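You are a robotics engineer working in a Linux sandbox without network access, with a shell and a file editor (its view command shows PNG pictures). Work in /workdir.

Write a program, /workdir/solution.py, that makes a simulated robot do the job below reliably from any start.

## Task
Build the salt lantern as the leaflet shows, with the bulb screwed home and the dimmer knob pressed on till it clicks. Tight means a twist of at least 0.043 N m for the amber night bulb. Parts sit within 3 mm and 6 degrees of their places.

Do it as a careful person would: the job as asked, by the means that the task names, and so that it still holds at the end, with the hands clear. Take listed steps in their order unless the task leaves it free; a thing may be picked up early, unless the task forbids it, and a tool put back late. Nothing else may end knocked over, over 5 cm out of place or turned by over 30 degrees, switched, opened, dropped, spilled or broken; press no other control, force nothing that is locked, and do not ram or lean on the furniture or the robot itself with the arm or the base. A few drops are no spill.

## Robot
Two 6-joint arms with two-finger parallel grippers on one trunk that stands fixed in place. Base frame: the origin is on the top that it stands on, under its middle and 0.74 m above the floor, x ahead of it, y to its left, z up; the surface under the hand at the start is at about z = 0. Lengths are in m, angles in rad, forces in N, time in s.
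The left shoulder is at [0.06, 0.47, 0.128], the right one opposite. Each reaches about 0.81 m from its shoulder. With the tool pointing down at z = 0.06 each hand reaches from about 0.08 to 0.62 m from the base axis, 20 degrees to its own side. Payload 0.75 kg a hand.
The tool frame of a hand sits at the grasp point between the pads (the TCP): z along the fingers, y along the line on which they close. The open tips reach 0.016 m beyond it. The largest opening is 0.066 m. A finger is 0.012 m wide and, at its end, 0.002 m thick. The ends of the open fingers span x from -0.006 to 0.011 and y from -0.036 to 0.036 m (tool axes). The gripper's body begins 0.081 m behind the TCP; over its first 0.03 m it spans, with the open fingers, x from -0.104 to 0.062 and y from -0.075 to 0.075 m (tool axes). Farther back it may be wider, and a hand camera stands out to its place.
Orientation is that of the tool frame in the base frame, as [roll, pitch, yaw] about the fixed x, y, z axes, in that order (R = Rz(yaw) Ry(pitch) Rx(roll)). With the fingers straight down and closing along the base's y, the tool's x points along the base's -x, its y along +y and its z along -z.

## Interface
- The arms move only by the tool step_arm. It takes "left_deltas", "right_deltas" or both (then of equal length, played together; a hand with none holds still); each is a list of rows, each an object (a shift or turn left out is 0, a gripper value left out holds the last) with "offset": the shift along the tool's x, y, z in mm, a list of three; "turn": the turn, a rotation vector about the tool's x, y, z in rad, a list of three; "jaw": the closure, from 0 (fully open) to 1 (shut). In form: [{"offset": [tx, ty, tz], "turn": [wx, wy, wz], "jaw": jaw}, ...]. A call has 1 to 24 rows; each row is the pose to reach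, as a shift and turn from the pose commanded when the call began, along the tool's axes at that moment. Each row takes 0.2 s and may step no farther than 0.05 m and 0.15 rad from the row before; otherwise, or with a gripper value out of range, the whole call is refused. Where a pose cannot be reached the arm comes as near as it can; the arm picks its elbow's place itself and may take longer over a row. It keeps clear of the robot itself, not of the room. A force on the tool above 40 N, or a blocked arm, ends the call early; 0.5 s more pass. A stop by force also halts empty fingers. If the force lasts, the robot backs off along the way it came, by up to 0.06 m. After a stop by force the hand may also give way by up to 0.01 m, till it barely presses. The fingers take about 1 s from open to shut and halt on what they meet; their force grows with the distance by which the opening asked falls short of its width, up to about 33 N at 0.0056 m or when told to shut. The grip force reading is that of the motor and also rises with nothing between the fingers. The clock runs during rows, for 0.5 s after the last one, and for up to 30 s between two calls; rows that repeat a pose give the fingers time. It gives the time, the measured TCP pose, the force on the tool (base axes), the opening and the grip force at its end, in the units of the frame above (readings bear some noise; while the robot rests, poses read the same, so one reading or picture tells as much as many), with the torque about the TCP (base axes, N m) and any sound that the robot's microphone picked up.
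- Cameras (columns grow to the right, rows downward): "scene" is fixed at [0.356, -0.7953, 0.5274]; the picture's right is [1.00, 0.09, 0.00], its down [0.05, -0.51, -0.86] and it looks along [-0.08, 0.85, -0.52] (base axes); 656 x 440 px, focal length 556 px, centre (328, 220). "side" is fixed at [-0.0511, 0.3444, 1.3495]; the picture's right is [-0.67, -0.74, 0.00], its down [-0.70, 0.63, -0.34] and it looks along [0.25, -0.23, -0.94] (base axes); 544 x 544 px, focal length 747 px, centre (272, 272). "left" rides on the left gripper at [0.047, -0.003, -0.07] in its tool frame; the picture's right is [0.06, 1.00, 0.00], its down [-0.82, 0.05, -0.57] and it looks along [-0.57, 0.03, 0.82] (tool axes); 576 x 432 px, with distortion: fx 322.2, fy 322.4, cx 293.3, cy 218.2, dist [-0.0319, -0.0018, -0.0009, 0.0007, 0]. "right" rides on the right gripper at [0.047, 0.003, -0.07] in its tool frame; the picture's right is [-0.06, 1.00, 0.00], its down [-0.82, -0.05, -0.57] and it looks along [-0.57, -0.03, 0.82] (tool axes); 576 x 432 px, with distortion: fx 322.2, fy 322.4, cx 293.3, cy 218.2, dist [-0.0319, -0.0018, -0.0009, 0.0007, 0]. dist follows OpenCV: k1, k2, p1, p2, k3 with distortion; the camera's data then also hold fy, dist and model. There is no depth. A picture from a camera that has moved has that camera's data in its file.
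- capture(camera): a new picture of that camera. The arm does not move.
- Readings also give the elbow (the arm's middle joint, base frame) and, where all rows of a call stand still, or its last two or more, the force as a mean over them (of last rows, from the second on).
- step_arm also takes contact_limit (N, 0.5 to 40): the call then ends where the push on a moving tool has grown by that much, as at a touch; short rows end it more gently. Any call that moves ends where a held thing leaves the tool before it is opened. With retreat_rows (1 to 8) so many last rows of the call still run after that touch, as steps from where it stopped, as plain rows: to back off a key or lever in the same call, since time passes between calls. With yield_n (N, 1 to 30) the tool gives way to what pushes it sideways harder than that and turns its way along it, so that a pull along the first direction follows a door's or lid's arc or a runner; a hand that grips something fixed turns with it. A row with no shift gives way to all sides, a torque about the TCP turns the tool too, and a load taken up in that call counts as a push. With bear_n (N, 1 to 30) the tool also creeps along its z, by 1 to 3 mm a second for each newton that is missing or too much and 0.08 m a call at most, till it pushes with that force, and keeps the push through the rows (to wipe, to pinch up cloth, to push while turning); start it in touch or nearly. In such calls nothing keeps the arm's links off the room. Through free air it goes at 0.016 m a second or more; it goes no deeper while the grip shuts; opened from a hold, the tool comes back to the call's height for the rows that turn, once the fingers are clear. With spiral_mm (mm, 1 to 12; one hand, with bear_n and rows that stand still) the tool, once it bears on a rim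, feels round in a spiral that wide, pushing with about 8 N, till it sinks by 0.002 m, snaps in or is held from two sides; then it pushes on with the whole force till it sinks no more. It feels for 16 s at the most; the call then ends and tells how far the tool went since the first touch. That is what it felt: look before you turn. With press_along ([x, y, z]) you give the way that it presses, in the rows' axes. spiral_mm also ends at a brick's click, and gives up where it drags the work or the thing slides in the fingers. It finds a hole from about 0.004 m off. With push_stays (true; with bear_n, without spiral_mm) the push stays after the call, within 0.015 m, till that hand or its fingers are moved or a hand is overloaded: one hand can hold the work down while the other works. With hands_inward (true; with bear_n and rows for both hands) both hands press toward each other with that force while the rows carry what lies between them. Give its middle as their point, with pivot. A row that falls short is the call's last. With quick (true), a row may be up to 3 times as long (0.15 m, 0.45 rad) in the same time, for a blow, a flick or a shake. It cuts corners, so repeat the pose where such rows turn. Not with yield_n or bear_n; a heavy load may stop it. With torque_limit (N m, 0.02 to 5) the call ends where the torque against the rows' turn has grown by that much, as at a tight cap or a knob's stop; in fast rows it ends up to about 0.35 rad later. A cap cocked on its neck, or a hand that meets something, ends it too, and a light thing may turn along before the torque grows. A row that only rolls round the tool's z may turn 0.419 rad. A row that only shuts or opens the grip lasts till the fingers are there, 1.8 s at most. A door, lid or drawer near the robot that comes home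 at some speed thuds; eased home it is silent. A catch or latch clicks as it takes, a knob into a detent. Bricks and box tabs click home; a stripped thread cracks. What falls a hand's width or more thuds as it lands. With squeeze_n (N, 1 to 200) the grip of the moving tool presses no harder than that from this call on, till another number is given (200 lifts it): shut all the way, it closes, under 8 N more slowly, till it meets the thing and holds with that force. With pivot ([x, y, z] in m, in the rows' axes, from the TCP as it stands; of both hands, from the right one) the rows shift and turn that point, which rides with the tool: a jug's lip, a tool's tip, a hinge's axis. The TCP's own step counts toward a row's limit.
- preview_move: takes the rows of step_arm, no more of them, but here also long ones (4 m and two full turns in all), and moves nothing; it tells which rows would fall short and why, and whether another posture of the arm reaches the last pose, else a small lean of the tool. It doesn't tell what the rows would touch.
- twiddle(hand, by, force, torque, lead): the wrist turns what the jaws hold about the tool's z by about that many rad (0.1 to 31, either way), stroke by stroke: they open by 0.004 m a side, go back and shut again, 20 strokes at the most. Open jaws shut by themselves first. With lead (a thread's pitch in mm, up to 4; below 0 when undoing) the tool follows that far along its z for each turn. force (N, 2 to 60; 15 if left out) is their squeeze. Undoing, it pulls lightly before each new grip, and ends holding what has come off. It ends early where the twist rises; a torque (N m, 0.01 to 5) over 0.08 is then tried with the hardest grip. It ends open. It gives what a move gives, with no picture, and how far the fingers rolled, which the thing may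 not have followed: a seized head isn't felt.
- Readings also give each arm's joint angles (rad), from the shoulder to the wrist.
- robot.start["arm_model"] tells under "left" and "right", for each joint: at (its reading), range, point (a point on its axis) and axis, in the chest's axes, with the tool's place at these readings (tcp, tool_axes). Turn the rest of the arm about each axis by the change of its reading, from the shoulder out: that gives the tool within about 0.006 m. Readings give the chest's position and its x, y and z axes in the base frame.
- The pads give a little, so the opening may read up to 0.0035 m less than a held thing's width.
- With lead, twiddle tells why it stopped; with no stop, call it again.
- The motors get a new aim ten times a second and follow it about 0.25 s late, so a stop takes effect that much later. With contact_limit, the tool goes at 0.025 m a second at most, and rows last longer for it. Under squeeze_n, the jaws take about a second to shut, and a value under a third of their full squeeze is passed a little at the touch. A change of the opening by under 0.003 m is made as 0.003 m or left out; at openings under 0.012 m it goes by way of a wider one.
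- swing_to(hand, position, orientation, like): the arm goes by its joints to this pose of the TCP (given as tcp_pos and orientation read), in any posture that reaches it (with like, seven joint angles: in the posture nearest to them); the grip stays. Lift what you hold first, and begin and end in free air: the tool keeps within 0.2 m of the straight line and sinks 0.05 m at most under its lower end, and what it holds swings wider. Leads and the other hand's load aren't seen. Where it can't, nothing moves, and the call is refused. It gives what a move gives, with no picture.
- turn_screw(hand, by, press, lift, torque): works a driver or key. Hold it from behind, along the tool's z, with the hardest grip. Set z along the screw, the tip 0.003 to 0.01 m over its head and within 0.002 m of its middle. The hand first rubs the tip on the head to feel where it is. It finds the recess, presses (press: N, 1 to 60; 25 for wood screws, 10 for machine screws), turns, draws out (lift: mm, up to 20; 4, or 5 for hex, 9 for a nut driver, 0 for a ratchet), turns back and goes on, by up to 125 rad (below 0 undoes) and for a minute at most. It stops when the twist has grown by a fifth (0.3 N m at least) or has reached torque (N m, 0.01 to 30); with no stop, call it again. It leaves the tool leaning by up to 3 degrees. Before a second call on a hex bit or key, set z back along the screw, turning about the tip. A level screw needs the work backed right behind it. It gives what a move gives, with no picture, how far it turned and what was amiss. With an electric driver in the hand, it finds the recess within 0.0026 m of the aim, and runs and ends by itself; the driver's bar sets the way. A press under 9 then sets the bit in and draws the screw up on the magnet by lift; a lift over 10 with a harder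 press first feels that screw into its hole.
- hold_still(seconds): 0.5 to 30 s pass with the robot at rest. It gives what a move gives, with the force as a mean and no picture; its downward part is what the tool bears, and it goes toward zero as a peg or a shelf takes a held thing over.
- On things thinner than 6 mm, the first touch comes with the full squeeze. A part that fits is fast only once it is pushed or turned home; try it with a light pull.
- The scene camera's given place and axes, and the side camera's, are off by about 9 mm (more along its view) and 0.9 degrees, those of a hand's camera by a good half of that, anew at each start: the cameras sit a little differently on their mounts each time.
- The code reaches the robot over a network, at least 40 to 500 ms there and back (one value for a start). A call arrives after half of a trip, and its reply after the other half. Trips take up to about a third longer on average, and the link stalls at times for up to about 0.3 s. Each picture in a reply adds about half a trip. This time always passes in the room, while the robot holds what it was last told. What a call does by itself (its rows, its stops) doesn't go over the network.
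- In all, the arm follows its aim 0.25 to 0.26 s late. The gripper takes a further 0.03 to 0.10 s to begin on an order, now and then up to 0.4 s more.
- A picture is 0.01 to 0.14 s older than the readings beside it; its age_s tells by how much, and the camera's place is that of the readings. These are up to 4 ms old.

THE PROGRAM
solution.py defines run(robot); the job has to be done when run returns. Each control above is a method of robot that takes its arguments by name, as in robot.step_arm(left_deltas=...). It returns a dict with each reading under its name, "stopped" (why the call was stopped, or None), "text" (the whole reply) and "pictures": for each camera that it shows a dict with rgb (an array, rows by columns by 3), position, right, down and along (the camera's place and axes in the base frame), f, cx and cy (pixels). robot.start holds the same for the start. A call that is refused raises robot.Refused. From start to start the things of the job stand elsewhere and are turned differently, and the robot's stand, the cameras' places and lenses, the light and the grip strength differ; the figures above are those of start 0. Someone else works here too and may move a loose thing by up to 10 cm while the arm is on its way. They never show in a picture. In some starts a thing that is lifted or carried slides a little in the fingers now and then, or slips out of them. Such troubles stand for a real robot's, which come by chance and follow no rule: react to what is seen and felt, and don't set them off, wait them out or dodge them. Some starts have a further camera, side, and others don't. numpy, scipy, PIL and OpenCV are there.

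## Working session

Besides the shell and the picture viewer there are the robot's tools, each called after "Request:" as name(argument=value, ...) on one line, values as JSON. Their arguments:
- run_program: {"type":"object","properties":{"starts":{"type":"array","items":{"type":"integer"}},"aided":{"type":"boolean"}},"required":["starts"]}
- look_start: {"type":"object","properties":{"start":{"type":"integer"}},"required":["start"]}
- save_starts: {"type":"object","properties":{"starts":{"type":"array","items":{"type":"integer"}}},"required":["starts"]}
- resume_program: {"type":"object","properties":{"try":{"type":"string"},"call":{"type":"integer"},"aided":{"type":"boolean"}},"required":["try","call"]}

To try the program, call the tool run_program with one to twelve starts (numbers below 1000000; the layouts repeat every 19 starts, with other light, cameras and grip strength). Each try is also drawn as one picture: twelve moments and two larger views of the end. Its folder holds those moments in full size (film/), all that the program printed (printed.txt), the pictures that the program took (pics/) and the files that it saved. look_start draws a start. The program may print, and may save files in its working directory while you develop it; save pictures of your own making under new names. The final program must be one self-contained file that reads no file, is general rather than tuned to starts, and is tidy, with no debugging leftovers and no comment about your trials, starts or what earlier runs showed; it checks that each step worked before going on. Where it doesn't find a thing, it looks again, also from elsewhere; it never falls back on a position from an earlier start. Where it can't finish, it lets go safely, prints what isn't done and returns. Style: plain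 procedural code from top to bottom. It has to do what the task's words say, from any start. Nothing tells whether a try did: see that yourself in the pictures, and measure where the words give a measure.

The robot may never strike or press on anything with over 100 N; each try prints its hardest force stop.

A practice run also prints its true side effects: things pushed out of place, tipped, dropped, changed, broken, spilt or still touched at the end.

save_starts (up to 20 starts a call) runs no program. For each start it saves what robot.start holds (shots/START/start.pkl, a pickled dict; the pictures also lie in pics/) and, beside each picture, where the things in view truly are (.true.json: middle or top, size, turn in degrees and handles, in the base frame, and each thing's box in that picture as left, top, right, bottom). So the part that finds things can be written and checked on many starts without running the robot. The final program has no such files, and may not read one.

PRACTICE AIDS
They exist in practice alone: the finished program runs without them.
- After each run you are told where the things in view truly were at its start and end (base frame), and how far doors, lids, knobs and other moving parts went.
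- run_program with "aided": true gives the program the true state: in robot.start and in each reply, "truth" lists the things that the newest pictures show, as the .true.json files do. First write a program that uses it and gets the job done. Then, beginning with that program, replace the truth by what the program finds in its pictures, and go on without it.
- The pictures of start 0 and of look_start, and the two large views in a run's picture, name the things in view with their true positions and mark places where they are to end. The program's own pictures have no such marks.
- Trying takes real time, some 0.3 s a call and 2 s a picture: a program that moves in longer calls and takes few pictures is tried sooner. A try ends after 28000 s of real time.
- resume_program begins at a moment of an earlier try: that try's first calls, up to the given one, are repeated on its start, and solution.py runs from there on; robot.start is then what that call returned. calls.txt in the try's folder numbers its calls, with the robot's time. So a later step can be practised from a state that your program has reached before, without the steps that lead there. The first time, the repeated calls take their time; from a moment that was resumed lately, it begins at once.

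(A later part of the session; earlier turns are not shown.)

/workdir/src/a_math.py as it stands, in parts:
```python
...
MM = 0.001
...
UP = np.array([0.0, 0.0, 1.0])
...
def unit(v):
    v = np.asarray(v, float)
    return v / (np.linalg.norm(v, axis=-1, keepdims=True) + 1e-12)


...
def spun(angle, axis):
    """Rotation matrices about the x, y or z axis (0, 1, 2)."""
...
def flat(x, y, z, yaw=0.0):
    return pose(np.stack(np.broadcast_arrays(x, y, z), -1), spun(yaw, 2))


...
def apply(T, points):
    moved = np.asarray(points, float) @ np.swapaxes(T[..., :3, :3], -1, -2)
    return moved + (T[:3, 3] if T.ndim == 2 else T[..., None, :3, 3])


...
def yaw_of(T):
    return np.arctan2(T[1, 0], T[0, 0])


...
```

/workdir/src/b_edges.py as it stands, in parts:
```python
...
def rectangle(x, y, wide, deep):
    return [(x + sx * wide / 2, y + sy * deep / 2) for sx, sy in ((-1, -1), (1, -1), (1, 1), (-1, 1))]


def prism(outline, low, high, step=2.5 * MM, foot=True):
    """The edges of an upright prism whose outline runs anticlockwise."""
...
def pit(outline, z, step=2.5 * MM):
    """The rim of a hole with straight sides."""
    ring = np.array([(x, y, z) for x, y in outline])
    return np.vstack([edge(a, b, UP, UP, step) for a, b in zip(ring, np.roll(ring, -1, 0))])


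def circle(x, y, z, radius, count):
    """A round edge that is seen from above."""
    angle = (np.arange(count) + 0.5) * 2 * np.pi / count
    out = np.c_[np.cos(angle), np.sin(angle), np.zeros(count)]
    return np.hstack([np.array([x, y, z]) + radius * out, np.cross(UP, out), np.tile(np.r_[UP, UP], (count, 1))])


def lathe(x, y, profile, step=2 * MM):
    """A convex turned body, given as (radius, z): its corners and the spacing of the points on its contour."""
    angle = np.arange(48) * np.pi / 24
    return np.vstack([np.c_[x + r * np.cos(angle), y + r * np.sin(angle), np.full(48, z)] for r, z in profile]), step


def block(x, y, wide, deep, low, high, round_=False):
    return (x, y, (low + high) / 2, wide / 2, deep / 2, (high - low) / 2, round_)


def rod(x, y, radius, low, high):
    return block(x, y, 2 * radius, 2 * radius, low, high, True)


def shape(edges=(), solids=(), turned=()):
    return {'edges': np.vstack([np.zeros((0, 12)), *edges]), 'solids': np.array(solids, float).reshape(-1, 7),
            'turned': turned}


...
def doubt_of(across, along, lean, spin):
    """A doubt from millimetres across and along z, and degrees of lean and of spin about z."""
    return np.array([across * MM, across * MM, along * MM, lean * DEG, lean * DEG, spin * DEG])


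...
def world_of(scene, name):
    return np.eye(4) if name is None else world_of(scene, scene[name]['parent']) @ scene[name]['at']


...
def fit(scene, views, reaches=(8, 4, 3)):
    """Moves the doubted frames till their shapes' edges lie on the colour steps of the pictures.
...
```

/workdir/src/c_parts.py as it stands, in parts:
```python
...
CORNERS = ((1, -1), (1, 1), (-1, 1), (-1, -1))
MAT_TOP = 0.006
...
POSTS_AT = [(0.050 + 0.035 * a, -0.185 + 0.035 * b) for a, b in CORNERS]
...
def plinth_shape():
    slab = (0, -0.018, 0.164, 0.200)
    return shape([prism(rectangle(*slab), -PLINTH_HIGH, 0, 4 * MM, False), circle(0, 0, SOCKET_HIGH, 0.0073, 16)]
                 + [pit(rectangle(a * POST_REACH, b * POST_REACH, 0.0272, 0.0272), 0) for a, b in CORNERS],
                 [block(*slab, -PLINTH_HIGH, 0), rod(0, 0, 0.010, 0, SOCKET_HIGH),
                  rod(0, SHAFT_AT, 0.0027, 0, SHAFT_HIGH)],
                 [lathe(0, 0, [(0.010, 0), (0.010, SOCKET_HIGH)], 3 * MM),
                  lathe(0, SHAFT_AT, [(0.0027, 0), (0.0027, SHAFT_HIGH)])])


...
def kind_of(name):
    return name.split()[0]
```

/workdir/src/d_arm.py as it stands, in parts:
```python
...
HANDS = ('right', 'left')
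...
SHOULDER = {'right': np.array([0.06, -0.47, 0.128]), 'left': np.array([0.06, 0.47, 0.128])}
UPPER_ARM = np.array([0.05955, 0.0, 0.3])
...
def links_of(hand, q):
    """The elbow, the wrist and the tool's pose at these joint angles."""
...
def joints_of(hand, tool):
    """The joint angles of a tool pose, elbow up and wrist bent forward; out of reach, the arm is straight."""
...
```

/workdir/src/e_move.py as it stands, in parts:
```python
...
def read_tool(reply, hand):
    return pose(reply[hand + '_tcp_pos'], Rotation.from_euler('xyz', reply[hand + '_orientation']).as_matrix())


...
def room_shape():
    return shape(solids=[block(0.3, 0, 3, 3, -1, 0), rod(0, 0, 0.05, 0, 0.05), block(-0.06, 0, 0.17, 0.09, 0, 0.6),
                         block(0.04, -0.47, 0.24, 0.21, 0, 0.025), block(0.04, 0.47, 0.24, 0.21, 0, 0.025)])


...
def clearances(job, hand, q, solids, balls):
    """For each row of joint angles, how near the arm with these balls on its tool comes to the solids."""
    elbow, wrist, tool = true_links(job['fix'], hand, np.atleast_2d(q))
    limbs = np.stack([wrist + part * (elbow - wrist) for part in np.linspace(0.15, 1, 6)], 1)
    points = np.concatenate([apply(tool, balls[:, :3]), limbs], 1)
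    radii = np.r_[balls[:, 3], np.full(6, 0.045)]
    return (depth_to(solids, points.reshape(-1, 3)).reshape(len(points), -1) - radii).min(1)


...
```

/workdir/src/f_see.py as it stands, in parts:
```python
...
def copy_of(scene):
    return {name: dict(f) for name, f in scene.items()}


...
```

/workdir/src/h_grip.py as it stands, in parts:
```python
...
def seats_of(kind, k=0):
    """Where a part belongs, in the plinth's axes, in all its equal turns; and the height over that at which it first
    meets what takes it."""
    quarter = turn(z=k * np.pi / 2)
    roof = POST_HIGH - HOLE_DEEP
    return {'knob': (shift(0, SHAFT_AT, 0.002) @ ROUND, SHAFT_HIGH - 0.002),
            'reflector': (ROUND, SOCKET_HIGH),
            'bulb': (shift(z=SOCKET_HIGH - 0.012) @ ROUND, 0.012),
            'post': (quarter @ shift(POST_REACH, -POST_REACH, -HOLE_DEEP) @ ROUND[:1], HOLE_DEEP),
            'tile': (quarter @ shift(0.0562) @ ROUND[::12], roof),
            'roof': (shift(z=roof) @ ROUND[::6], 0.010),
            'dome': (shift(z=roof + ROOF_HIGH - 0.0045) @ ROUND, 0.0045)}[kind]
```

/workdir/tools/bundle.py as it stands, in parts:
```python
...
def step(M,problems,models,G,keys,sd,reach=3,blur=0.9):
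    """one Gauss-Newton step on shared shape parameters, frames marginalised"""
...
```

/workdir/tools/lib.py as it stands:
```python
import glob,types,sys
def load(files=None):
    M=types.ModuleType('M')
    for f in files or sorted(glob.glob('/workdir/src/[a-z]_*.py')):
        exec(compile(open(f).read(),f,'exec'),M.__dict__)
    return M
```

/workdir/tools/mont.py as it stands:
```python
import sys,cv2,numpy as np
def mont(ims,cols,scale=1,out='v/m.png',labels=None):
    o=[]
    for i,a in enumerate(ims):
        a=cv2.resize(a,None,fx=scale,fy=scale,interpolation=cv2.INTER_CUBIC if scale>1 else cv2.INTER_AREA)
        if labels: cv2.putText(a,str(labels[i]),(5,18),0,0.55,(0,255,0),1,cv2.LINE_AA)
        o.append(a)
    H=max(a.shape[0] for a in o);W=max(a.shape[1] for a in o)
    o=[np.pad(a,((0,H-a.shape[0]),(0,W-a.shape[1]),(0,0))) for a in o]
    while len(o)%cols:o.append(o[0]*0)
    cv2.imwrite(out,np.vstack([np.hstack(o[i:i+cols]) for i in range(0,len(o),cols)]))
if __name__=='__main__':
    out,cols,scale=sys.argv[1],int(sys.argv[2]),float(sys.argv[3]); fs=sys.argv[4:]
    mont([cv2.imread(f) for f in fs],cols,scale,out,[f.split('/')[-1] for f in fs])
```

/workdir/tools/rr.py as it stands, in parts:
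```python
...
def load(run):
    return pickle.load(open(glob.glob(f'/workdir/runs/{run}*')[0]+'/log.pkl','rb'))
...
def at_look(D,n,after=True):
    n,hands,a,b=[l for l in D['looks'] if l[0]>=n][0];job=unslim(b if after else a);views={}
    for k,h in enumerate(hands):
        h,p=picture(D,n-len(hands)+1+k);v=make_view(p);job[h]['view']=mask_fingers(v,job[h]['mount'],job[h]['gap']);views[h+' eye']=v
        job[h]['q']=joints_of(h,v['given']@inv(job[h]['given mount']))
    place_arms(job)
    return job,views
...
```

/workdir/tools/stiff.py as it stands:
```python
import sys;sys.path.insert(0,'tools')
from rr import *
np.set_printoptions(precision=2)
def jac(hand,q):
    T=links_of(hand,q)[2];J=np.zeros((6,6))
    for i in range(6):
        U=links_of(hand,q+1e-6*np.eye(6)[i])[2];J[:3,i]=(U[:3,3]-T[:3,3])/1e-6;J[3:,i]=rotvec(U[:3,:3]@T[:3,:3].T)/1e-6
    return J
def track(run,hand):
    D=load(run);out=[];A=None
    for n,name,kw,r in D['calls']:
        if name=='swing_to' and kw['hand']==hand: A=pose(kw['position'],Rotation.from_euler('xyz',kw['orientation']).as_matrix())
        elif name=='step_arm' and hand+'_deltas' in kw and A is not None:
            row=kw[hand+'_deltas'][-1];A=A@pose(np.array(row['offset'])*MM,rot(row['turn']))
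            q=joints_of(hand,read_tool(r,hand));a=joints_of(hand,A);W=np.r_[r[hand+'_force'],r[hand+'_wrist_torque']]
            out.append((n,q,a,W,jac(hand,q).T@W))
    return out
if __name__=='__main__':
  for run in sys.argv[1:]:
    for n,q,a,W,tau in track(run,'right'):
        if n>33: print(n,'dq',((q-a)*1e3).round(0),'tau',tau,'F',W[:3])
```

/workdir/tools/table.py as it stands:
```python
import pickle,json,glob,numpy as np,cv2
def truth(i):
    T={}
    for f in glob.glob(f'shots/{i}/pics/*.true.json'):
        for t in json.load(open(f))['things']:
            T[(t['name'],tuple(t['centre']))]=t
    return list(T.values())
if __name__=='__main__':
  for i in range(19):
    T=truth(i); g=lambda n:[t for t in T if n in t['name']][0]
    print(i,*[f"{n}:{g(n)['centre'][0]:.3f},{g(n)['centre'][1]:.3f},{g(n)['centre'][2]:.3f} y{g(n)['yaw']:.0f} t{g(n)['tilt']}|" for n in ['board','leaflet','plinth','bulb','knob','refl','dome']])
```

View /workdir/runs/012_start1/film.png

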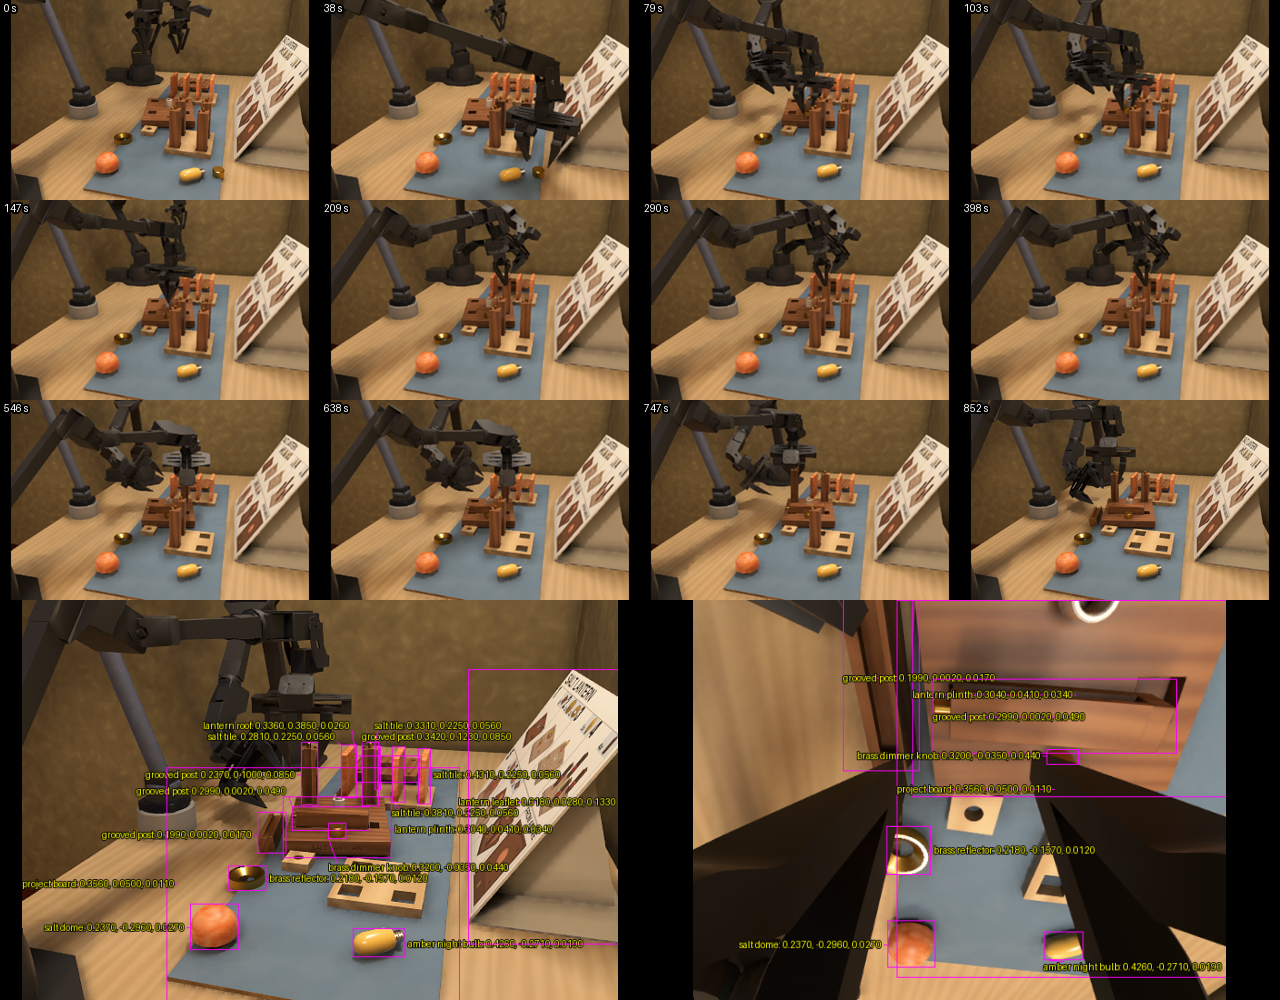

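```bash
cd /workdir; cat > /tmp/s.py <<'E'
import sys;sys.path.insert(0,'tools')
from stiff import *
D=load('012_start1')
for n,name,kw,r in D['calls']:
    if n in(521,568,569,570): 
        print(n,name,[k for k in kw],r['left_joint angles'],r['left_elbow'],r['left_tcp_pos'])
        if n==568: print(r['text'][:300]);print(len(kw['left_deltas']))
s=pickle.load(open('shots/1/start.pkl','rb'));print(s['arm_model']['left'])
# most backward elbows met so far
for run in('008_start1','008_start4','009_start0','009_start1','012_start0','012_start1'):
    D=load(run)
    for h in HANDS:
        E=np.array([r[h+'_elbow']+r[h+'_joint angles'][:2] for n,name,kw,r in D['calls'] if name!='capture']);i=np.abs(E[:,1]).argmax();j=E[:,0].argmin();print(run,h,E[i],E[j])
E
python3 /tmp/s.py
```

```text
521 step_arm ['left_deltas'] [1.735, 0.265, 0.0, 2.037, -0.92, 1.326, 1.197] [0.038, 0.336, 0.402] [0.1603, 0.1325, 0.0818]
568 step_arm ['left_deltas'] [1.415, -0.792, 0.0, 2.131, -0.705, 1.44, 0.183] [0.0332, 0.6401, 0.381] [0.2147, 0.3121, 0.3095]
time: 791.7
left_tcp_pos: [0.2147, 0.3121, 0.3095]
left_orientation: [2.468, 0.45, 1.789]
left_force: [-2.1, -0.3, 0.2]
left_wrist_torque: [0.08, 0.0, 0.04]
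left_finger_gap: 0.066
left_gripper_force: 0.1
left_joint angles: [1.415, -0.792, 0.0, 2.131, -0.705, 1.44, 0.183]
left_elbow: [0.0332, 0.6401,
24
569 swing_to ['hand', 'position', 'like', 'orientation'] [1.412, -0.792, 0.0, 2.131, -0.7, 1.442, 0.182] [0.0332, 0.6401, 0.381] [0.2143, 0.3123, 0.3086]
570 step_arm ['left_deltas'] [0.279, -0.578, 0.0, 1.965, -0.047, 1.583, 0.278] [-0.0501, 0.5013, 0.4118] [0.2697, 0.42, 0.27]
{'at': [0.88401, 0.15481, 0.0, 1.37741, 0.00035, 1.62473, 0.87895], 'range': [[-3.05433, 3.05433], [-1.81514, 1.22173], [0.0, 0.0], [0.03491, 3.10669], [-3.05433, 3.05433], [-1.8326, 2.19911], [-3.05433, 3.05433]], 'point': [[0.06, 0.47, -0.048], [0.06, 0.47, 0.0], [0.06, 0.47, 0.0], [0.1266, 0.3887, 0.2873], [0.2533, 0.2342, 0.295], [0.3167, 0.1569, 0.2988], [0.3157, 0.1581, 0.1941]], 'axis': [[0.0, 0.0, -1.0], [0.7733, 0.634, 0.0], [0.0, 0.0, 0.0], [0.7733, 0.634, 0.0], [-0.6335, 0.7727, -0.0386], [0.7733, 0.634, -0.0003], [0.01, -0.0117, 0.9999]], 'slides': [False, False, False, False, False, False, False], 'tcp': [0.3148, 0.1592, 0.0991], 'tool_axes': [[-0.9999, 0.0044, 0.0092], [0.0045, 0.9999, 0.0116], [-0.0092, 0.0117, -0.9999]]}
008_start1 right [-0.05 -0.5   0.41  0.28 -0.58] [-0.05 -0.5   0.41  0.28 -0.58]
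008_start1 left [-0.05  0.5   0.41  0.28 -0.57] [-0.05  0.5   0.41  0.28 -0.58]
008_start4 right [-0.05 -0.5   0.41  0.27 -0.59] [-0.05 -0.5   0.41  0.27 -0.59]
008_start4 left [-0.05  0.5   0.41  0.28 -0.57] [-0.05  0.5   0.41  0.28 -0.57]
009_start0 right [ 0.08 -0.55  0.42  1.8  -0.46] [ 0.07 -0.38  0.42  1.5   0.12]
009_start0 left [-0.05  0.5   0.41  0.28 -0.57] [-0.05  0.5   0.41  0.28 -0.58]
009_start1 right [ 0.19 -0.39  0.39  0.54  0.34] [ 0.14 -0.33  0.39  1.06  0.37]
009_start1 left [-0.05  0.5   0.41  0.28 -0.57] [-0.05  0.5   0.41  0.28 -0.57]
012_start0 right [ 0.08 -0.55  0.42  1.81 -0.46] [ 0.07 -0.37  0.42  1.5   0.12]
012_start0 left [ 0.04  0.52  0.43  1.19 -0.36] [-0.05  0.5   0.41  0.27 -0.59]
012_start1 right [ 0.08 -0.41  0.43  1.18  0.01] [ 0.08 -0.41  0.43  1.18  0.01]
012_start1 left [ 0.03  0.64  0.38  1.42 -0.79] [-0.05  0.5   0.41  0.28 -0.59]
```

```bash
cd /workdir; cat tools/bundle.py tools/data.py; python3 tools/mont.py v/a.png 4 0.62 $(for i in 0 1 2 3 4 5 6 7; do ls shots/$i/pics/*scene.png; done)
```

```text
import numpy as np
from scipy.spatial import cKDTree
def step(M,problems,models,G,keys,sd,reach=3,blur=0.9):
    """one Gauss-Newton step on shared shape parameters, frames marginalised"""
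    F0=models(G);Fs=[models({**G,k:G[k]+1e-3}) for k in keys]
    H=np.diag(1/np.array([sd.get(k,3.) for k in keys])**2);b=np.zeros(len(keys))
    for scene,views in problems:
        free=[n for n,f in scene.items() if f['doubt'].any()];slot={n:slice(6*i,6*i+6) for i,n in enumerate(free)}
        st=np.concatenate([1/np.maximum(scene[n]['doubt'],1e-7)**2 for n in free]);N=len(st);K=len(keys)
        A=np.zeros((N+K,N+K));A[:N,:N]=np.diag(st);g=np.zeros(N+K)
        g[:N]=-st*np.concatenate([M.six_of(M.inv(scene[n]['guess'])@scene[n]['at']) for n in free])
        fr={n:M.world_of(scene,n) for n in free}
        for pair in M.match(scene,views,reach):
            gap,bel,spots,seen,cam=M.misfit(scene,views,pair,blur)
            sl=pair['normals']*views[pair['camera']]['focal']/seen[:,2:];sl=np.c_[sl,-(sl*seen[:,:2]).sum(1)/seen[:,2]]@cam[:3,:3].T
            rows=np.zeros((len(gap),N+K))
            for sg,end in((1,pair['name']),(-1,pair['camera'])):
                for n in M.chain(scene,end):
                    if n in slot:
                        R,o=fr[n][:3,:3],fr[n][:3,3];rows[:,slot[n]]+=sg*np.hstack([sl@R,np.cross(spots-o,sl)@R])
            kind=scene[pair['name']].get('kind')
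            if kind in F0:
                W=M.world_of(scene,pair['name']);eye=(M.inv(W)@cam)[:3,3]
                for j,F in enumerate(Fs):
                    if np.array_equal(F[kind]['edges'],F0[kind]['edges']) and all(np.array_equal(a[0],b[0]) for a,b in zip(F[kind]['turned'],F0[kind]['turned'])): continue
                    P=M.outline_of(F[kind],eye)[0];d,i=cKDTree(P).query(pair['points'])
                    dp=(P[i]-pair['points'])*(d<5e-6)[:,None]/1e-3
                    rows[:,N+j]=((dp@W[:3,:3].T)*sl).sum(1)
            w=bel/(0.7+0.5*blur)**2
            A+=rows.T@(rows*w[:,None]);g+=rows.T@(w*gap)
        X=np.linalg.solve(A[:N,:N],np.c_[A[:N,N:],g[:N]])
        H+=A[N:,N:]-A[N:,:N]@X[:,:-1];b+=g[N:]-A[N:,:N]@X[:,-1]
    d=np.linalg.solve(H,b);s=np.sqrt(np.diag(np.linalg.inv(H)))
    G=dict(G)
    for k,x in zip(keys,d): G[k]+=x
    F=models(G)
    for scene,_ in problems:
        for f in scene.values():
            if f.get('kind') in F: f['form']=F[f['kind']]
    return G,dict(zip(keys,s))
import pickle,numpy as np
def views(run,cams=('left','right')):
    L=pickle.load(open(run+'/log.pkl','rb'));last=None;out=[]
    for t,r in L:
        if 'left_tcp_pos' in r: last=r
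        for c,p in r.get('pictures',{}).items():
            if c in cams: out.append(dict(cam=c,pic=p,read=last,truth=L[0][1].get('truth'),tag=t))
    return out
```

View /workdir/v/a.png

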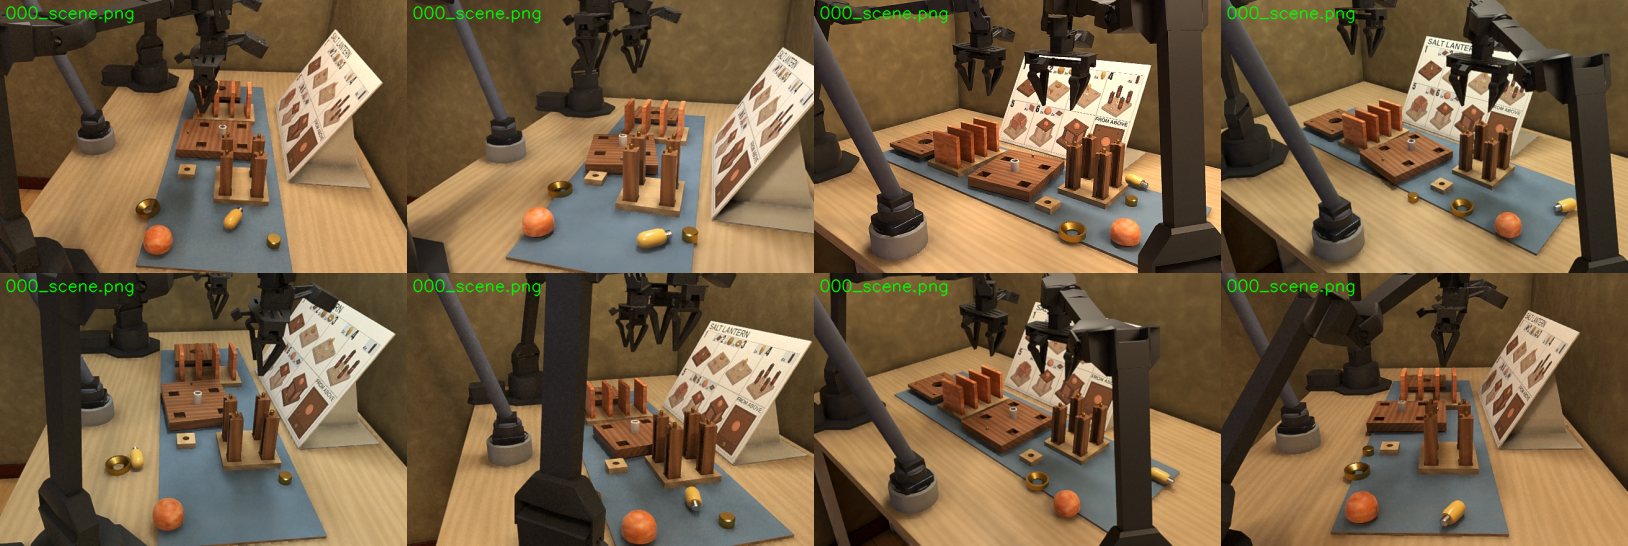

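```bash
cd /workdir; python3 - <<'E'
s=open('src/e_move.py').read()
s=s.replace("block(0.04, -0.47, 0.24, 0.21, 0, 0.025), block(0.04, 0.47, 0.24, 0.21, 0, 0.025)])","block(0.04, -0.47, 0.24, 0.21, 0, 0.025), block(0.04, 0.47, 0.24, 0.21, 0, 0.025),\n                         block(0.3, 1.13, 3, 1, 0, 2), block(1.2, 0, 1, 3, 0, 2)])")
s=s.replace("""    limbs = np.stack([wrist + part * (elbow - wrist) for part in np.linspace(0.15, 1, 6)], 1)
""","""    crook = SHOULDER[hand] + spun(np.atleast_2d(q)[:, 0], 2) @ spun(np.atleast_2d(q)[:, 1], 1) @ (UPPER_ARM * UP)
    limbs = np.stack([wrist + part * (elbow - wrist) for part in np.linspace(0.15, 1, 6)] + [crook], 1)
""").replace("np.full(6, 0.045)","np.full(7, 0.045)")
open('src/e_move.py','w').write(s)
E
python3 - <<'E'
import sys;sys.path.insert(0,'/workdir/tools')
import os;os.chdir('/workdir')
from table import truth
seen=set()
for t in truth(0):
    if t['name'] not in seen: seen.add(t['name']);print({k:v for k,v in t.items() if k not in('box',)})
E
cat > tools/b2.py <<'E'
import sys;sys.path.insert(0,'tools')
from rr import *
import bundle
def models(G):
    g={k:v*MM for k,v in G.items()}
    slab=((g['x1']+g['x0'])/2,(g['y1']+g['y0'])/2,g['x1']-g['x0'],g['y1']-g['y0']);z=g['z']
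    plinth=shape([prism(rectangle(*slab),-.028,z,4*MM,False),circle(0,0,z+g['sh'],g['si'],16)]+[pit(rectangle(a*g['reach'],b*g['reach'],g['hole'],g['hole']),z) for a,b in CORNERS],
      [block(*slab,-.028,z),rod(0,0,g['so'],0,z+g['sh']),rod(0,g['sy'],g['sr'],0,z+g['shh'])],[lathe(0,0,[(g['so'],z),(g['so'],z+g['sh'])],3*MM),lathe(0,g['sy'],[(g['sr'],z),(g['sr'],z+g['shh'])])])
    blocks=[(g['px'],g['py'],g['pw'],g['pw']),(g['stx'],g['sty'],g['stw'],g['stw']),(g['tx'],g['ty'],g['tw'],g['td'])];top=g['rack']
    board=shape([pit(rectangle(0,0,g['mw'],g['md']),MAT_TOP),circle(g['stx'],g['sty'],top,g['str'],12)]+[prism(rectangle(*b),MAT_TOP,top,4*MM,False) for b in blocks]+[pit(rectangle(*at,g['ph'],g['ph']),top,4*MM) for at in POSTS_AT],
      [block(*b,0,top) for b in blocks]+[block(0,0,.28,.84,0,MAT_TOP)])
    return dict(plinth=plinth,board=board)
G=dict(x0=-82,x1=82,y0=-118,y1=82,z=1,sh=27,si=7.3,so=10,reach=54,hole=27.2,sy=-96,sr=2.7,shh=8.5,px=50,py=-185,pw=120,stx=-80,sty=-145,stw=40,tx=0,ty=175,tw=190,td=120,rack=21,mw=280,md=840,str=7.3,ph=29.4)
P=[]
for run,last in(('008_start1',99),('008_start4',99),('009_start0',50),('009_start1',50),('012_start0',160),('012_start1',150)):
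    D=load(run);prev=None
    for l in D['looks']:
        if l[0]>last: break
        job,views=at_look(D,l[0]);sc=job['scene']
        if 'plinth' not in sc: continue
        for e,v in views.items():
            c=world_of(sc,e)[:3,3]
            if any(np.linalg.norm(c-p[2])<.02 and p[3]==run for p in P): continue
            s=copy_of(sc);s[kind_of(e)]['doubt']=doubt_of(4,4,1,1)
            for n,f in s.items():
                if f['form'] is not None and (not f.get('landmark') or f['parent'] in HANDS): f.update(use=0,doubt=np.zeros(6))
            s['plinth'].update(kind='plinth',doubt=doubt_of(3,0,0,1));s['board']['kind']='board';at=s['plinth']['at'];s['plinth']['at']=s['plinth']['guess']=flat(at[0,3],at[1,3],.034,yaw_of(at))
            for k,F in models(G).items(): s[k]['form']=F
            fit(s,{e:v},(6,3))
            if s['plinth']['count']>60 and s['plinth']['support']>.6: P.append((s,{e:v},c,run))
print(len(P));P=[p[:2] for p in P]
for it in range(5):
    G,sd=bundle.step(M,P,models,G,list(G),{})
    for s,v in P: fit(s,v,(3,))
print(' '.join(f'{k}={G[k]:.2f}({sd[k]:.2f})' for k in G));print(np.mean([s['plinth']['support'] for s,v in P]))
E
time python3 tools/b2.py
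```

```text
{'name': 'lantern plinth', 'centre': [0.332, 0.027, 0.034], 'size': [0.164, 0.2, 0.056], 'yaw': -90.0, 'tilt': 0, 'foot_top_z': [0.006, 0.062]}
{'name': 'brass reflector', 'centre': [0.2, -0.252, 0.011], 'size': [0.052, 0.052, 0.012], 'yaw': 133.0, 'tilt': 11, 'foot_top_z': [-0.002, 0.023]}
{'name': 'grooved post', 'centre': [0.364, -0.124, 0.069], 'size': [0.026, 0.026, 0.126], 'yaw': -90.0, 'tilt': 0, 'foot_top_z': [0.006, 0.132]}
{'name': 'salt tile', 'centre': [0.276, 0.202, 0.056], 'size': [0.09, 0.012, 0.1], 'yaw': -90.0, 'tilt': 0, 'foot_top_z': [0.006, 0.106]}
{'name': 'lantern roof', 'centre': [0.332, 0.362, 0.026], 'size': [0.146, 0.146, 0.012], 'yaw': -90.0, 'tilt': 0, 'foot_top_z': [0.02, 0.032]}
{'name': 'salt dome', 'centre': [0.24, -0.346, 0.027], 'size': [0.054, 0.054, 0.042], 'yaw': 77.0, 'tilt': 0, 'foot_top_z': [0.006, 0.049]}
{'name': 'amber night bulb', 'centre': [0.383, -0.273, 0.019], 'size': [0.026, 0.026, 0.06], 'yaw': 68.0, 'tilt': 90, 'foot_top_z': [0.006, 0.032]}
{'name': 'brass dimmer knob', 'centre': [0.458, -0.324, 0.014], 'size': [0.026, 0.026, 0.016], 'yaw': 37.0, 'tilt': 0, 'foot_top_z': [0.006, 0.022]}
{'name': 'project board', 'centre': [0.35, 0.026, 0.011], 'size': [0.84, 0.28, 0.021], 'yaw': -90.0, 'tilt': 0, 'foot_top_z': [0.0, 0.021]}
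{'name': 'lantern leaflet', 'centre': [0.614, 0.08, 0.133], 'size': [0.42, 0.193, 0.265], 'yaw': -92.0, 'tilt': 0, 'foot_top_z': [0.0, 0.265]}
27
x0=-82.27(0.08) x1=82.19(0.08) y0=-118.09(0.10) y1=82.29(0.08) z=0.82(0.10) sh=26.12(0.07) si=7.52(0.05) so=10.34(0.05) reach=54.21(0.04) hole=27.32(0.04) sy=-96.66(0.15) sr=2.80(0.10) shh=7.89(0.26) px=49.85(0.07) py=-184.92(0.07) pw=119.93(0.12) stx=-79.85(0.06) sty=-145.12(0.06) stw=40.14(0.09) tx=-0.17(0.16) ty=177.20(1.08) tw=191.20(0.32) td=124.76(2.16) rack=20.76(0.03) mw=279.71(0.12) md=840.02(0.25) str=7.45(0.09) ph=29.20(0.09)
0.9216174329269946
real	0m15.936s
user	0m23.743s
sys	0m0.264s
```

```bash
cd /workdir; sed -i 's/^PLINTH_HIGH = .*/PLINTH_HIGH = 0.030/; s/^HOLE_DEEP = .*/HOLE_DEEP = 0.014/; s/^SOCKET_HIGH = .*/SOCKET_HIGH = 0.026/; s/^SHAFT_HIGH = .*/SHAFT_HIGH = 0.0075/; s/rod(0, 0, 0.010, 0, SOCKET_HIGH)/rod(0, 0, 0.0102, 0, SOCKET_HIGH)/; s/\[(0.010, 0), (0.010, SOCKET_HIGH)\]/[(0.0102, 0), (0.0102, SOCKET_HIGH)]/' src/c_parts.py; sed -i 's/(shift(0, SHAFT_AT, 0.002) @ ROUND, SHAFT_HIGH - 0.002)/(shift(y=SHAFT_AT) @ ROUND, SHAFT_HIGH)/' src/h_grip.py
cat > tools/trace.py <<'E'
import sys;sys.path.insert(0,'tools')
from stiff import *
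run,hand,a,b=sys.argv[1],sys.argv[2],int(sys.argv[3]),int(sys.argv[4]);tip=(0,0,float(sys.argv[5]) if len(sys.argv)>5 else .1)
tr=[t for t in track(run,hand) if a<=t[0]<=b];T0=links_of(hand,tr[0][1])[2];rad=unit((T0[:3,3]-SHOULDER[hand])*(1,1,0));R=np.column_stack([rad,np.cross(UP,rad),UP]);print(tr[0][1])
np.set_printoptions(precision=1,sign=' ')
for (n,q,aim,W,tau),(_,q0,a0,_,_) in zip(tr[1:],tr):
    f=lambda x:' '.join(f'{v:3.0f}' for v in x*1e3)
    print(n,'daim',f(aim-a0),'| dq',f(q-q0),'| lag',f(q-aim),'| tip',' '.join(f'{v:5.1f}' for v in (apply(links_of(hand,q)[2],tip)-apply(T0,tip))@R*1e3),'F',' '.join(f'{v:.0f}' for v in W[:3]@R))
E
python3 tools/trace.py 012_start0 right 341 381
```

```text
[0.88 0.71 0.74 0.08 1.58 2.45]
346 daim  -7 -48 107   9 -74 -21 | dq  -4 -17  85   7 -69 -16 | lag   4  37  -4  -0   6   8 | tip  -1.0  -0.5 -16.1 F 7 -0 1
347 daim  -0   0  -0  -4  -0  -2 | dq   0  -6  10  -1  -8  -2 | lag   4  32   6   3  -1   9 | tip  -1.1  -0.4 -16.1 F 7 -0 2
348 daim   0   0  -0  -2  -0  -2 | dq  -0  -0   0   0   0  -0 | lag   4  31   7   6  -1  10 | tip  -1.1  -0.5 -16.0 F 5 0 1
349 daim  -0   0   0  -2  -1  -2 | dq   3  -0   0  -6   0  -4 | lag   7  31   7   1  -0   8 | tip  -1.3  -0.5 -16.0 F 2 2 -1
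350 daim   0   0   0  -3  -6  15 | dq   0  -1   1  -3  -2   9 | lag   7  30   8   2   4   2 | tip  -1.0  -1.0 -15.7 F 3 1 1
353 daim   7  32 -66  -1  59 -15 | dq   0   8 -54  -3  48 -11 | lag   1   6  20   0  -8   6 | tip  -1.0  -1.6  -3.8 F -6 0 -3
354 daim  -3 -35  62   3 -46  -2 | dq  -0  -3  40  -1 -35  -2 | lag   4  37  -2  -3   4   6 | tip  -1.3  -2.0 -14.2 F 7 -0 0
355 daim   0  -0   0   1  -0   6 | dq   0   0  -0  -0   0   0 | lag   4  37  -3  -4   5  -0 | tip  -1.3  -2.0 -14.1 F 6 0 2
356 daim   0   0   0   1  -0   1 | dq  -1  -3  10   2  -6   2 | lag   3  34   7  -3  -1   1 | tip  -2.0  -2.0 -15.2 F 8 0 2
357 daim  -0   0  -0   2  -7  -7 | dq  -0  -2   3   1  -9  -5 | lag   3  32  10  -4  -3   3 | tip  -0.1  -2.1 -14.9 F 6 -1 0
358 daim   0   0   0   1   9   4 | dq   1   1  -2   3  11   0 | lag   3  33   9  -2  -0  -1 | tip  -3.0  -0.8 -15.2 F -1 -0 -3
359 daim   0   0   0  -5  -5   2 | dq  -0  -1   0  -5   0   3 | lag   3  32   9  -2   5  -0 | tip  -3.1  -2.6 -14.7 F 3 0 -0
362 daim   2  31 -57   5  43   1 | dq   0   3 -41   3  25   1 | lag   2   4  25  -4 -13   0 | tip   0.7  -1.8  -3.4 F -4 -1 -3
363 daim  -1 -36  63   1 -42  -8 | dq   0  -7  51   0 -37   0 | lag   2  33  13  -6  -8   8 | tip  -1.7  -1.7 -15.2 F 7 -0 1
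364 daim   0   0   0   0  -4  -4 | dq  -0  -1   1   5  -1  -7 | lag   2  32  13  -1  -4   5 | tip  -1.5  -0.3 -14.9 F -0 0 -1
365 daim  -0   0  -0  -4  -1   7 | dq  -0  -0  -1  -4   1  -0 | lag   2  32  13  -1  -3  -2 | tip  -1.5  -1.6 -14.5 F -0 1 -1
368 daim   0  -0   0  10  -5 -14 | dq   0   2  -7   5   3  -7 | lag   2  34   6  -6   6   6 | tip  -0.5  -0.2 -13.0 F -0 0 -2
369 daim  -0   0  -0 -10  18  10 | dq   0  -2   8  -2   2  -0 | lag   2  32  14   2 -11  -5 | tip  -3.1  -0.4 -14.8 F 6 1 -1
370 daim   0   0   0  -3 -21   2 | dq  -0  -1   1  -7  -9   5 | lag   2  31  14  -2   1  -1 | tip  -0.4  -2.6 -14.2 F 4 0 0
371 daim   0   0   0   8  14 -10 | dq   1   1  -3   4   9  -3 | lag   2  32  11  -6  -4   6 | tip  -2.3  -1.2 -14.0 F 2 -1 -1
372 daim   0   0   0  -6 -10   1 | dq  -1  -1   1   2  -4  -3 | lag   1  30  12   2   1   2 | tip  -1.3  -1.3 -13.6 F 2 0 0
375 daim   0  -0   0  12  -8  -9 | dq   0  -2   2   4 -13  -7 | lag   2  29  15  -6  -4   5 | tip   2.0   0.1 -12.7 F 4 0 -0
376 daim  -0   0  -0 -13  13  11 | dq   0  -0   0  -6   4   5 | lag   2  29  15   0 -13  -1 | tip   0.8  -1.7 -13.1 F 7 -0 1
377 daim   0   0   0   1   5  -7 | dq   0  -2   2  -1  11   1 | lag   2  27  17  -1  -7   7 | tip  -2.9  -1.7 -13.1 F 1 1 -2
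378 daim   0  -0   0   6 -10  -1 | dq  -1   1  -2   5  -3  -9 | lag   1  28  14  -2  -0  -0 | tip  -1.2  -0.6 -12.4 F 0 0 -1
379 daim   0   0   0  -6  -0   7 | dq   0  -2   3  -7  -7   7 | lag   2  26  17  -4  -7  -1 | tip   0.2  -2.5 -12.4 F 6 -0 0
380 daim   0 -10  37   0 -34  -5 | dq  -0  -8  26   4 -26  -1 | lag   2  27   6  -0   1   4 | tip   1.3  -1.6 -15.2 F 5 -0 4
381 daim  -0  26 -64  -0  51   9 | dq   0   2 -38  -1  34   0 | lag   2   3  32  -0 -16  -5 | tip   1.8  -1.5  -4.8 F -6 0 -2
```

```bash
cd /workdir; cat > /tmp/s.py <<'E'
import sys;sys.path.insert(0,'tools')
from stiff import *
def show(run,a,b):
  tr=[t for t in track(run,'right') if a<=t[0]<=b];D=load(run);C={c[0]:c for c in D['calls']}
  for (n,q,aim,W,tau),(_,q0,a0,_,_) in zip(tr[1:],tr):
    f=lambda x:' '.join(f'{v:3.0f}' for v in x*1e3)
    j=np.array(C[n][3]['right_joint angles'])[[0,1,3,4,5,6]]
    print(n,'daim',f(aim-a0),'| lag',f(q-aim),'| q-j',f(q-j),'| tau',' '.join(f'{v:5.2f}' for v in tau))
show('012_start0',346,372)
print()
D=load('011_start1');K=[c for c in D['calls']]
for n,name,kw,r in K[:6]+K[50:64]+K[73:85]:
    q=joints_of('right',read_tool(r,'right'));W=np.r_[r['right_force'],r['right_wrist_torque']];print(n,r['right_joint angles'],(jac('right',q).T@W).round(2),r['right_orientation'],r['right_tcp_pos'])
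E
python3 /tmp/s.py
```

```text
347 daim  -0   0  -0  -4  -0  -2 | lag   4  32   6   3  -1   9 | q-j  -1   1  -2   0   2   1 | tau -0.17 -0.81 -1.70  0.04 -1.26 -0.02
348 daim   0   0  -0  -2  -0  -2 | lag   4  31   7   6  -1  10 | q-j  -1   1  -4   0   2   1 | tau  0.19 -0.29 -1.01  0.21 -0.84  0.04
349 daim  -0   0   0  -2  -1  -2 | lag   7  31   7   1  -0   8 | q-j   1   0  -1  -1   3   0 | tau  0.94  0.47 -0.09  0.46 -0.39  0.02
350 daim   0   0   0  -3  -6  15 | lag   7  30   8   2   4   2 | q-j   1  -1  -0  -1   3   2 | tau  0.75 -0.36 -0.68  0.44 -0.39  0.04
353 daim   7  32 -66  -1  59 -15 | lag   1   6  20   0  -8   6 | q-j   1   2  -5  -1   4  -0 | tau  0.10  1.31  1.84  0.00  1.20  0.06
354 daim  -3 -35  62   3 -46  -2 | lag   4  37  -2  -3   4   6 | q-j   1   1  -2  -1   2   1 | tau -0.14 -0.13 -1.31 -0.03 -1.28 -0.02
355 daim   0  -0   0   1  -0   6 | lag   4  37  -3  -4   5  -0 | q-j   1   3  -2  -1   2   1 | tau  0.07 -0.74 -1.48  0.05 -1.07 -0.01
356 daim   0   0   0   1  -0   1 | lag   3  34   7  -3  -1   1 | q-j  -0   0  -2  -1   3   2 | tau  0.22 -1.11 -2.01  0.12 -1.41  0.01
357 daim  -0   0  -0   2  -7  -7 | lag   3  32  10  -4  -3   3 | q-j  -1   0  -1   0   1   2 | tau -0.37  0.14 -0.93 -0.10 -0.99  0.01
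358 daim   0   0   0   1   9   4 | lag   3  33   9  -2  -0  -1 | q-j   0   1  -1  -1   3   2 | tau -0.06  1.38  0.86 -0.09  0.06  0.01
359 daim   0   0   0  -5  -5   2 | lag   3  32   9  -2   5  -0 | q-j  -0   0  -1  -1   4  -0 | tau  0.14  0.19 -0.34  0.06 -0.44 -0.02
362 daim   2  31 -57   5  43   1 | lag   2   4  25  -4 -13   0 | q-j   1   1  -2  -2   2   1 | tau -0.45  1.32  1.51 -0.24  0.83 -0.03
363 daim  -1 -36  63   1 -42  -8 | lag   2  33  13  -6  -8   8 | q-j   1   1  -1  -1   1   2 | tau  0.03 -0.53 -1.54  0.06 -1.25 -0.03
364 daim   0   0   0   0  -4  -4 | lag   2  32  13  -1  -4   5 | q-j   1  -0  -0  -1   0   1 | tau  0.04  0.72  0.48 -0.04  0.07  0.02
365 daim  -0   0  -0  -4  -1   7 | lag   2  32  13  -1  -3  -2 | q-j   0   0  -1   0   1   1 | tau  0.37  0.34  0.21  0.16  0.00  0.00
368 daim   0  -0   0  10  -5 -14 | lag   2  34   6  -6   6   6 | q-j   0   2  -5  -0   4   1 | tau  0.25  1.24  0.72  0.02  0.03 -0.01
369 daim  -0   0  -0 -10  18  10 | lag   2  32  14   2 -11  -5 | q-j   1  -0  -3  -1   3   1 | tau  0.28  0.50 -0.92  0.12 -1.23  0.00
370 daim   0   0   0  -3 -21   2 | lag   2  31  14  -2   1  -1 | q-j   0   1  -1  -1   1   1 | tau  0.09 -0.02 -0.83  0.08 -0.81 -0.01
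371 daim   0   0   0   8  14 -10 | lag   2  32  11  -6  -4   6 | q-j   1   2  -4  -2   2   2 | tau -0.36  0.57 -0.03 -0.18 -0.42 -0.01
372 daim   0   0   0  -6 -10   1 | lag   1  30  12   2   1   2 | q-j   0   1  -3  -0   3   1 | tau  0.06  0.11 -0.22  0.03 -0.25 -0.00

56 [1.016, 0.602, 0.0, 1.066, 0.0, 1.548, -0.483] [-0.3   0.95  0.51 -0.12 -0.12 -0.02] [3.107, -0.064, -1.642] [0.3249, -0.0428, 0.1131]
57 [1.016, 0.602, 0.0, 1.063, 0.0, 1.55, -0.483] [ 0.11  1.09  0.56  0.04 -0.12 -0.01] [3.108, -0.063, -1.642] [0.3252, -0.0422, 0.1144]
58 [1.016, 0.6, 0.0, 1.061, 0.0, 1.55, -0.483] [-0.33  1.12  0.46 -0.14 -0.24  0.  ] [3.108, -0.061, -1.643] [0.3252, -0.0421, 0.1149]
59 [1.016, 0.6, 0.0, 1.061, 0.0, 1.55, -0.483] [ 0.33  0.6   0.07  0.1  -0.32 -0.01] [3.108, -0.061, -1.643] [0.3253, -0.0419, 0.1152]
60 [1.016, 0.6, 0.0, 1.061, 0.0, 1.55, -0.483] [ 0.37  0.64  0.34  0.11 -0.08 -0.03] [3.11, -0.059, -1.642] [0.3254, -0.0418, 0.1157]
61 [1.016, 0.599, 0.0, 1.061, 0.0, 1.55, -0.483] [-0.12  0.08 -0.64 -0.07 -0.59  0.02] [3.11, -0.059, -1.642] [0.3254, -0.0418, 0.1162]
106 [1.014, 0.6, 0.0, 1.182, 0.002, 1.422, -0.482] [ 0.31 -0.31 -1.3   0.12 -0.9  -0.02] [3.112, -0.054, -1.646] [0.3233, -0.0459, 0.0796]
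107 [1.016, 0.6, 0.0, 1.183, 0.002, 1.422, -0.482] [ 0.36 -0.51 -1.39  0.14 -0.88  0.02] [3.112, -0.054, -1.646] [0.3232, -0.0459, 0.0797]
108 [1.016, 0.599, 0.0, 1.183, 0.002, 1.422, -0.482] [-0.06 -0.34 -1.04 -0.05 -0.69 -0.04] [3.112, -0.054, -1.646] [0.3231, -0.046, 0.0798]
109 [1.016, 0.599, 0.0, 1.183, 0.002, 1.422, -0.482] [-0.15  0.21 -0.89 -0.07 -0.82 -0.01] [3.112, -0.054, -1.646] [0.3229, -0.0459, 0.08]
110 [1.016, 0.599, 0.0, 1.183, 0.002, 1.422, -0.48] [-0.31  0.23 -0.69 -0.14 -0.67  0.  ] [3.112, -0.054, -1.646] [0.3227, -0.0458, 0.0801]
111 [1.016, 0.599, 0.0, 1.185, 0.002, 1.422, -0.48] [ 0.26  0.26 -0.31  0.09 -0.36 -0.03] [3.112, -0.054, -1.646] [0.3227, -0.0458, 0.0803]
112 [1.016, 0.597, 0.0, 1.185, 0.002, 1.421, -0.48] [-0.03 -0.11 -0.7  -0.04 -0.53  0.  ] [3.112, -0.054, -1.646] [0.3226, -0.0458, 0.0804]
113 [1.016, 0.597, 0.0, 1.185, 0.002, 1.421, -0.478] [-0.29 -0.3  -0.7  -0.15 -0.44 -0.01] [3.112, -0.052, -1.648] [0.3225, -0.0456, 0.0806]
114 [1.016, 0.597, 0.0, 1.185, 0.002, 1.421, -0.478] [ 0.08  0.46 -0.23 -0.   -0.42 -0.03] [3.112, -0.052, -1.646] [0.3225, -0.0455, 0.0808]
115 [1.016, 0.597, 0.0, 1.185, 0.002, 1.421, -0.478] [-0.01  0.15 -0.32  0.01 -0.36 -0.  ] [3.112, -0.052, -1.646] [0.3224, -0.0455, 0.081]
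116 [1.016, 0.595, 0.0, 1.185, 0.002, 1.421, -0.478] [-0.3   0.34 -0.42 -0.12 -0.52 -0.01] [3.112, -0.052, -1.646] [0.3224, -0.0455, 0.0811]
117 [1.016, 0.595, 0.0, 1.185, 0.002, 1.421, -0.478] [-0.14 -0.21 -0.91 -0.06 -0.63  0.03] [3.112, -0.052, -1.646] [0.3224, -0.0456, 0.0811]
118 [1.016, 0.595, 0.0, 1.185, 0.002, 1.421, -0.478] [ 0.02  0.45 -0.22  0.04 -0.38 -0.01] [3.114, -0.052, -1.646] [0.3224, -0.0455, 0.0812]
119 [1.016, 0.595, 0.0, 1.185, 0.002, 1.421, -0.478] [-0.19  0.07 -0.43 -0.06 -0.39 -0.01] [3.114, -0.051, -1.646] [0.3224, -0.0455, 0.0814]
129 [1.011, 0.592, 0.0, 1.185, 0.002, 1.421, -0.487] [ 0.21 -0.03 -0.58  0.05 -0.42  0.  ] [3.114, -0.049, -1.644] [0.3247, -0.047, 0.0827]
130 [1.011, 0.592, 0.0, 1.185, 0.002, 1.421, -0.487] [-0.14  0.06 -0.66 -0.04 -0.56  0.01] [3.114, -0.049, -1.644] [0.3247, -0.0471, 0.0827]
131 [1.011, 0.592, 0.0, 1.185, 0.002, 1.421, -0.487] [ 0.29  0.74  0.07  0.09 -0.27  0.03] [3.114, -0.049, -1.644] [0.3248, -0.0471, 0.0828]
132 [1.011, 0.592, 0.0, 1.187, 0.002, 1.421, -0.487] [-0.33  0.62 -0.06 -0.08 -0.33  0.01] [3.114, -0.049, -1.644] [0.3248, -0.0472, 0.0828]
133 [1.011, 0.59, 0.0, 1.176, 0.002, 1.426, -0.487] [-0.25 -0.96 -1.23 -0.11 -0.52 -0.03] [3.117, -0.044, -1.644] [0.3261, -0.0455, 0.0863]
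134 [1.011, 0.59, 0.0, 1.178, 0.002, 1.426, -0.487] [ 0.23 -0.17 -0.66  0.03 -0.42 -0.02] [3.117, -0.044, -1.644] [0.3259, -0.0459, 0.086]
135 [1.011, 0.59, 0.0, 1.183, 0.002, 1.422, -0.487] [-0.15 -0.46 -1.25 -0.07 -0.78 -0.02] [3.115, -0.043, -1.644] [0.3255, -0.0464, 0.0847]
136 [1.011, 0.588, 0.0, 1.176, 0.002, 1.424, -0.487] [-0.17 -0.65 -1.1  -0.05 -0.55  0.01] [3.117, -0.042, -1.646] [0.326, -0.0456, 0.0868]
137 [1.011, 0.588, 0.0, 1.182, 0.002, 1.422, -0.487] [-0.1   0.11 -0.66 -0.04 -0.56  0.01] [3.117, -0.042, -1.646] [0.3257, -0.0461, 0.086]
138 [1.011, 0.588, 0.0, 1.18, 0.002, 1.424, -0.487] [ 0.52 -0.04 -0.74  0.25 -0.55  0.02] [3.117, -0.042, -1.646] [0.3257, -0.0463, 0.0863]
139 [1.011, 0.586, 0.0, 1.18, 0.002, 1.422, -0.487] [ 0.5  -0.16 -0.7   0.18 -0.48 -0.01] [3.119, -0.04, -1.646] [0.3263, -0.046, 0.0868]
140 [1.009, 0.586, 0.0, 1.182, 0.002, 1.422, -0.487] [-0.18 -0.71 -1.1  -0.11 -0.54 -0.03] [3.117, -0.042, -1.646] [0.3258, -0.0466, 0.0862]
```

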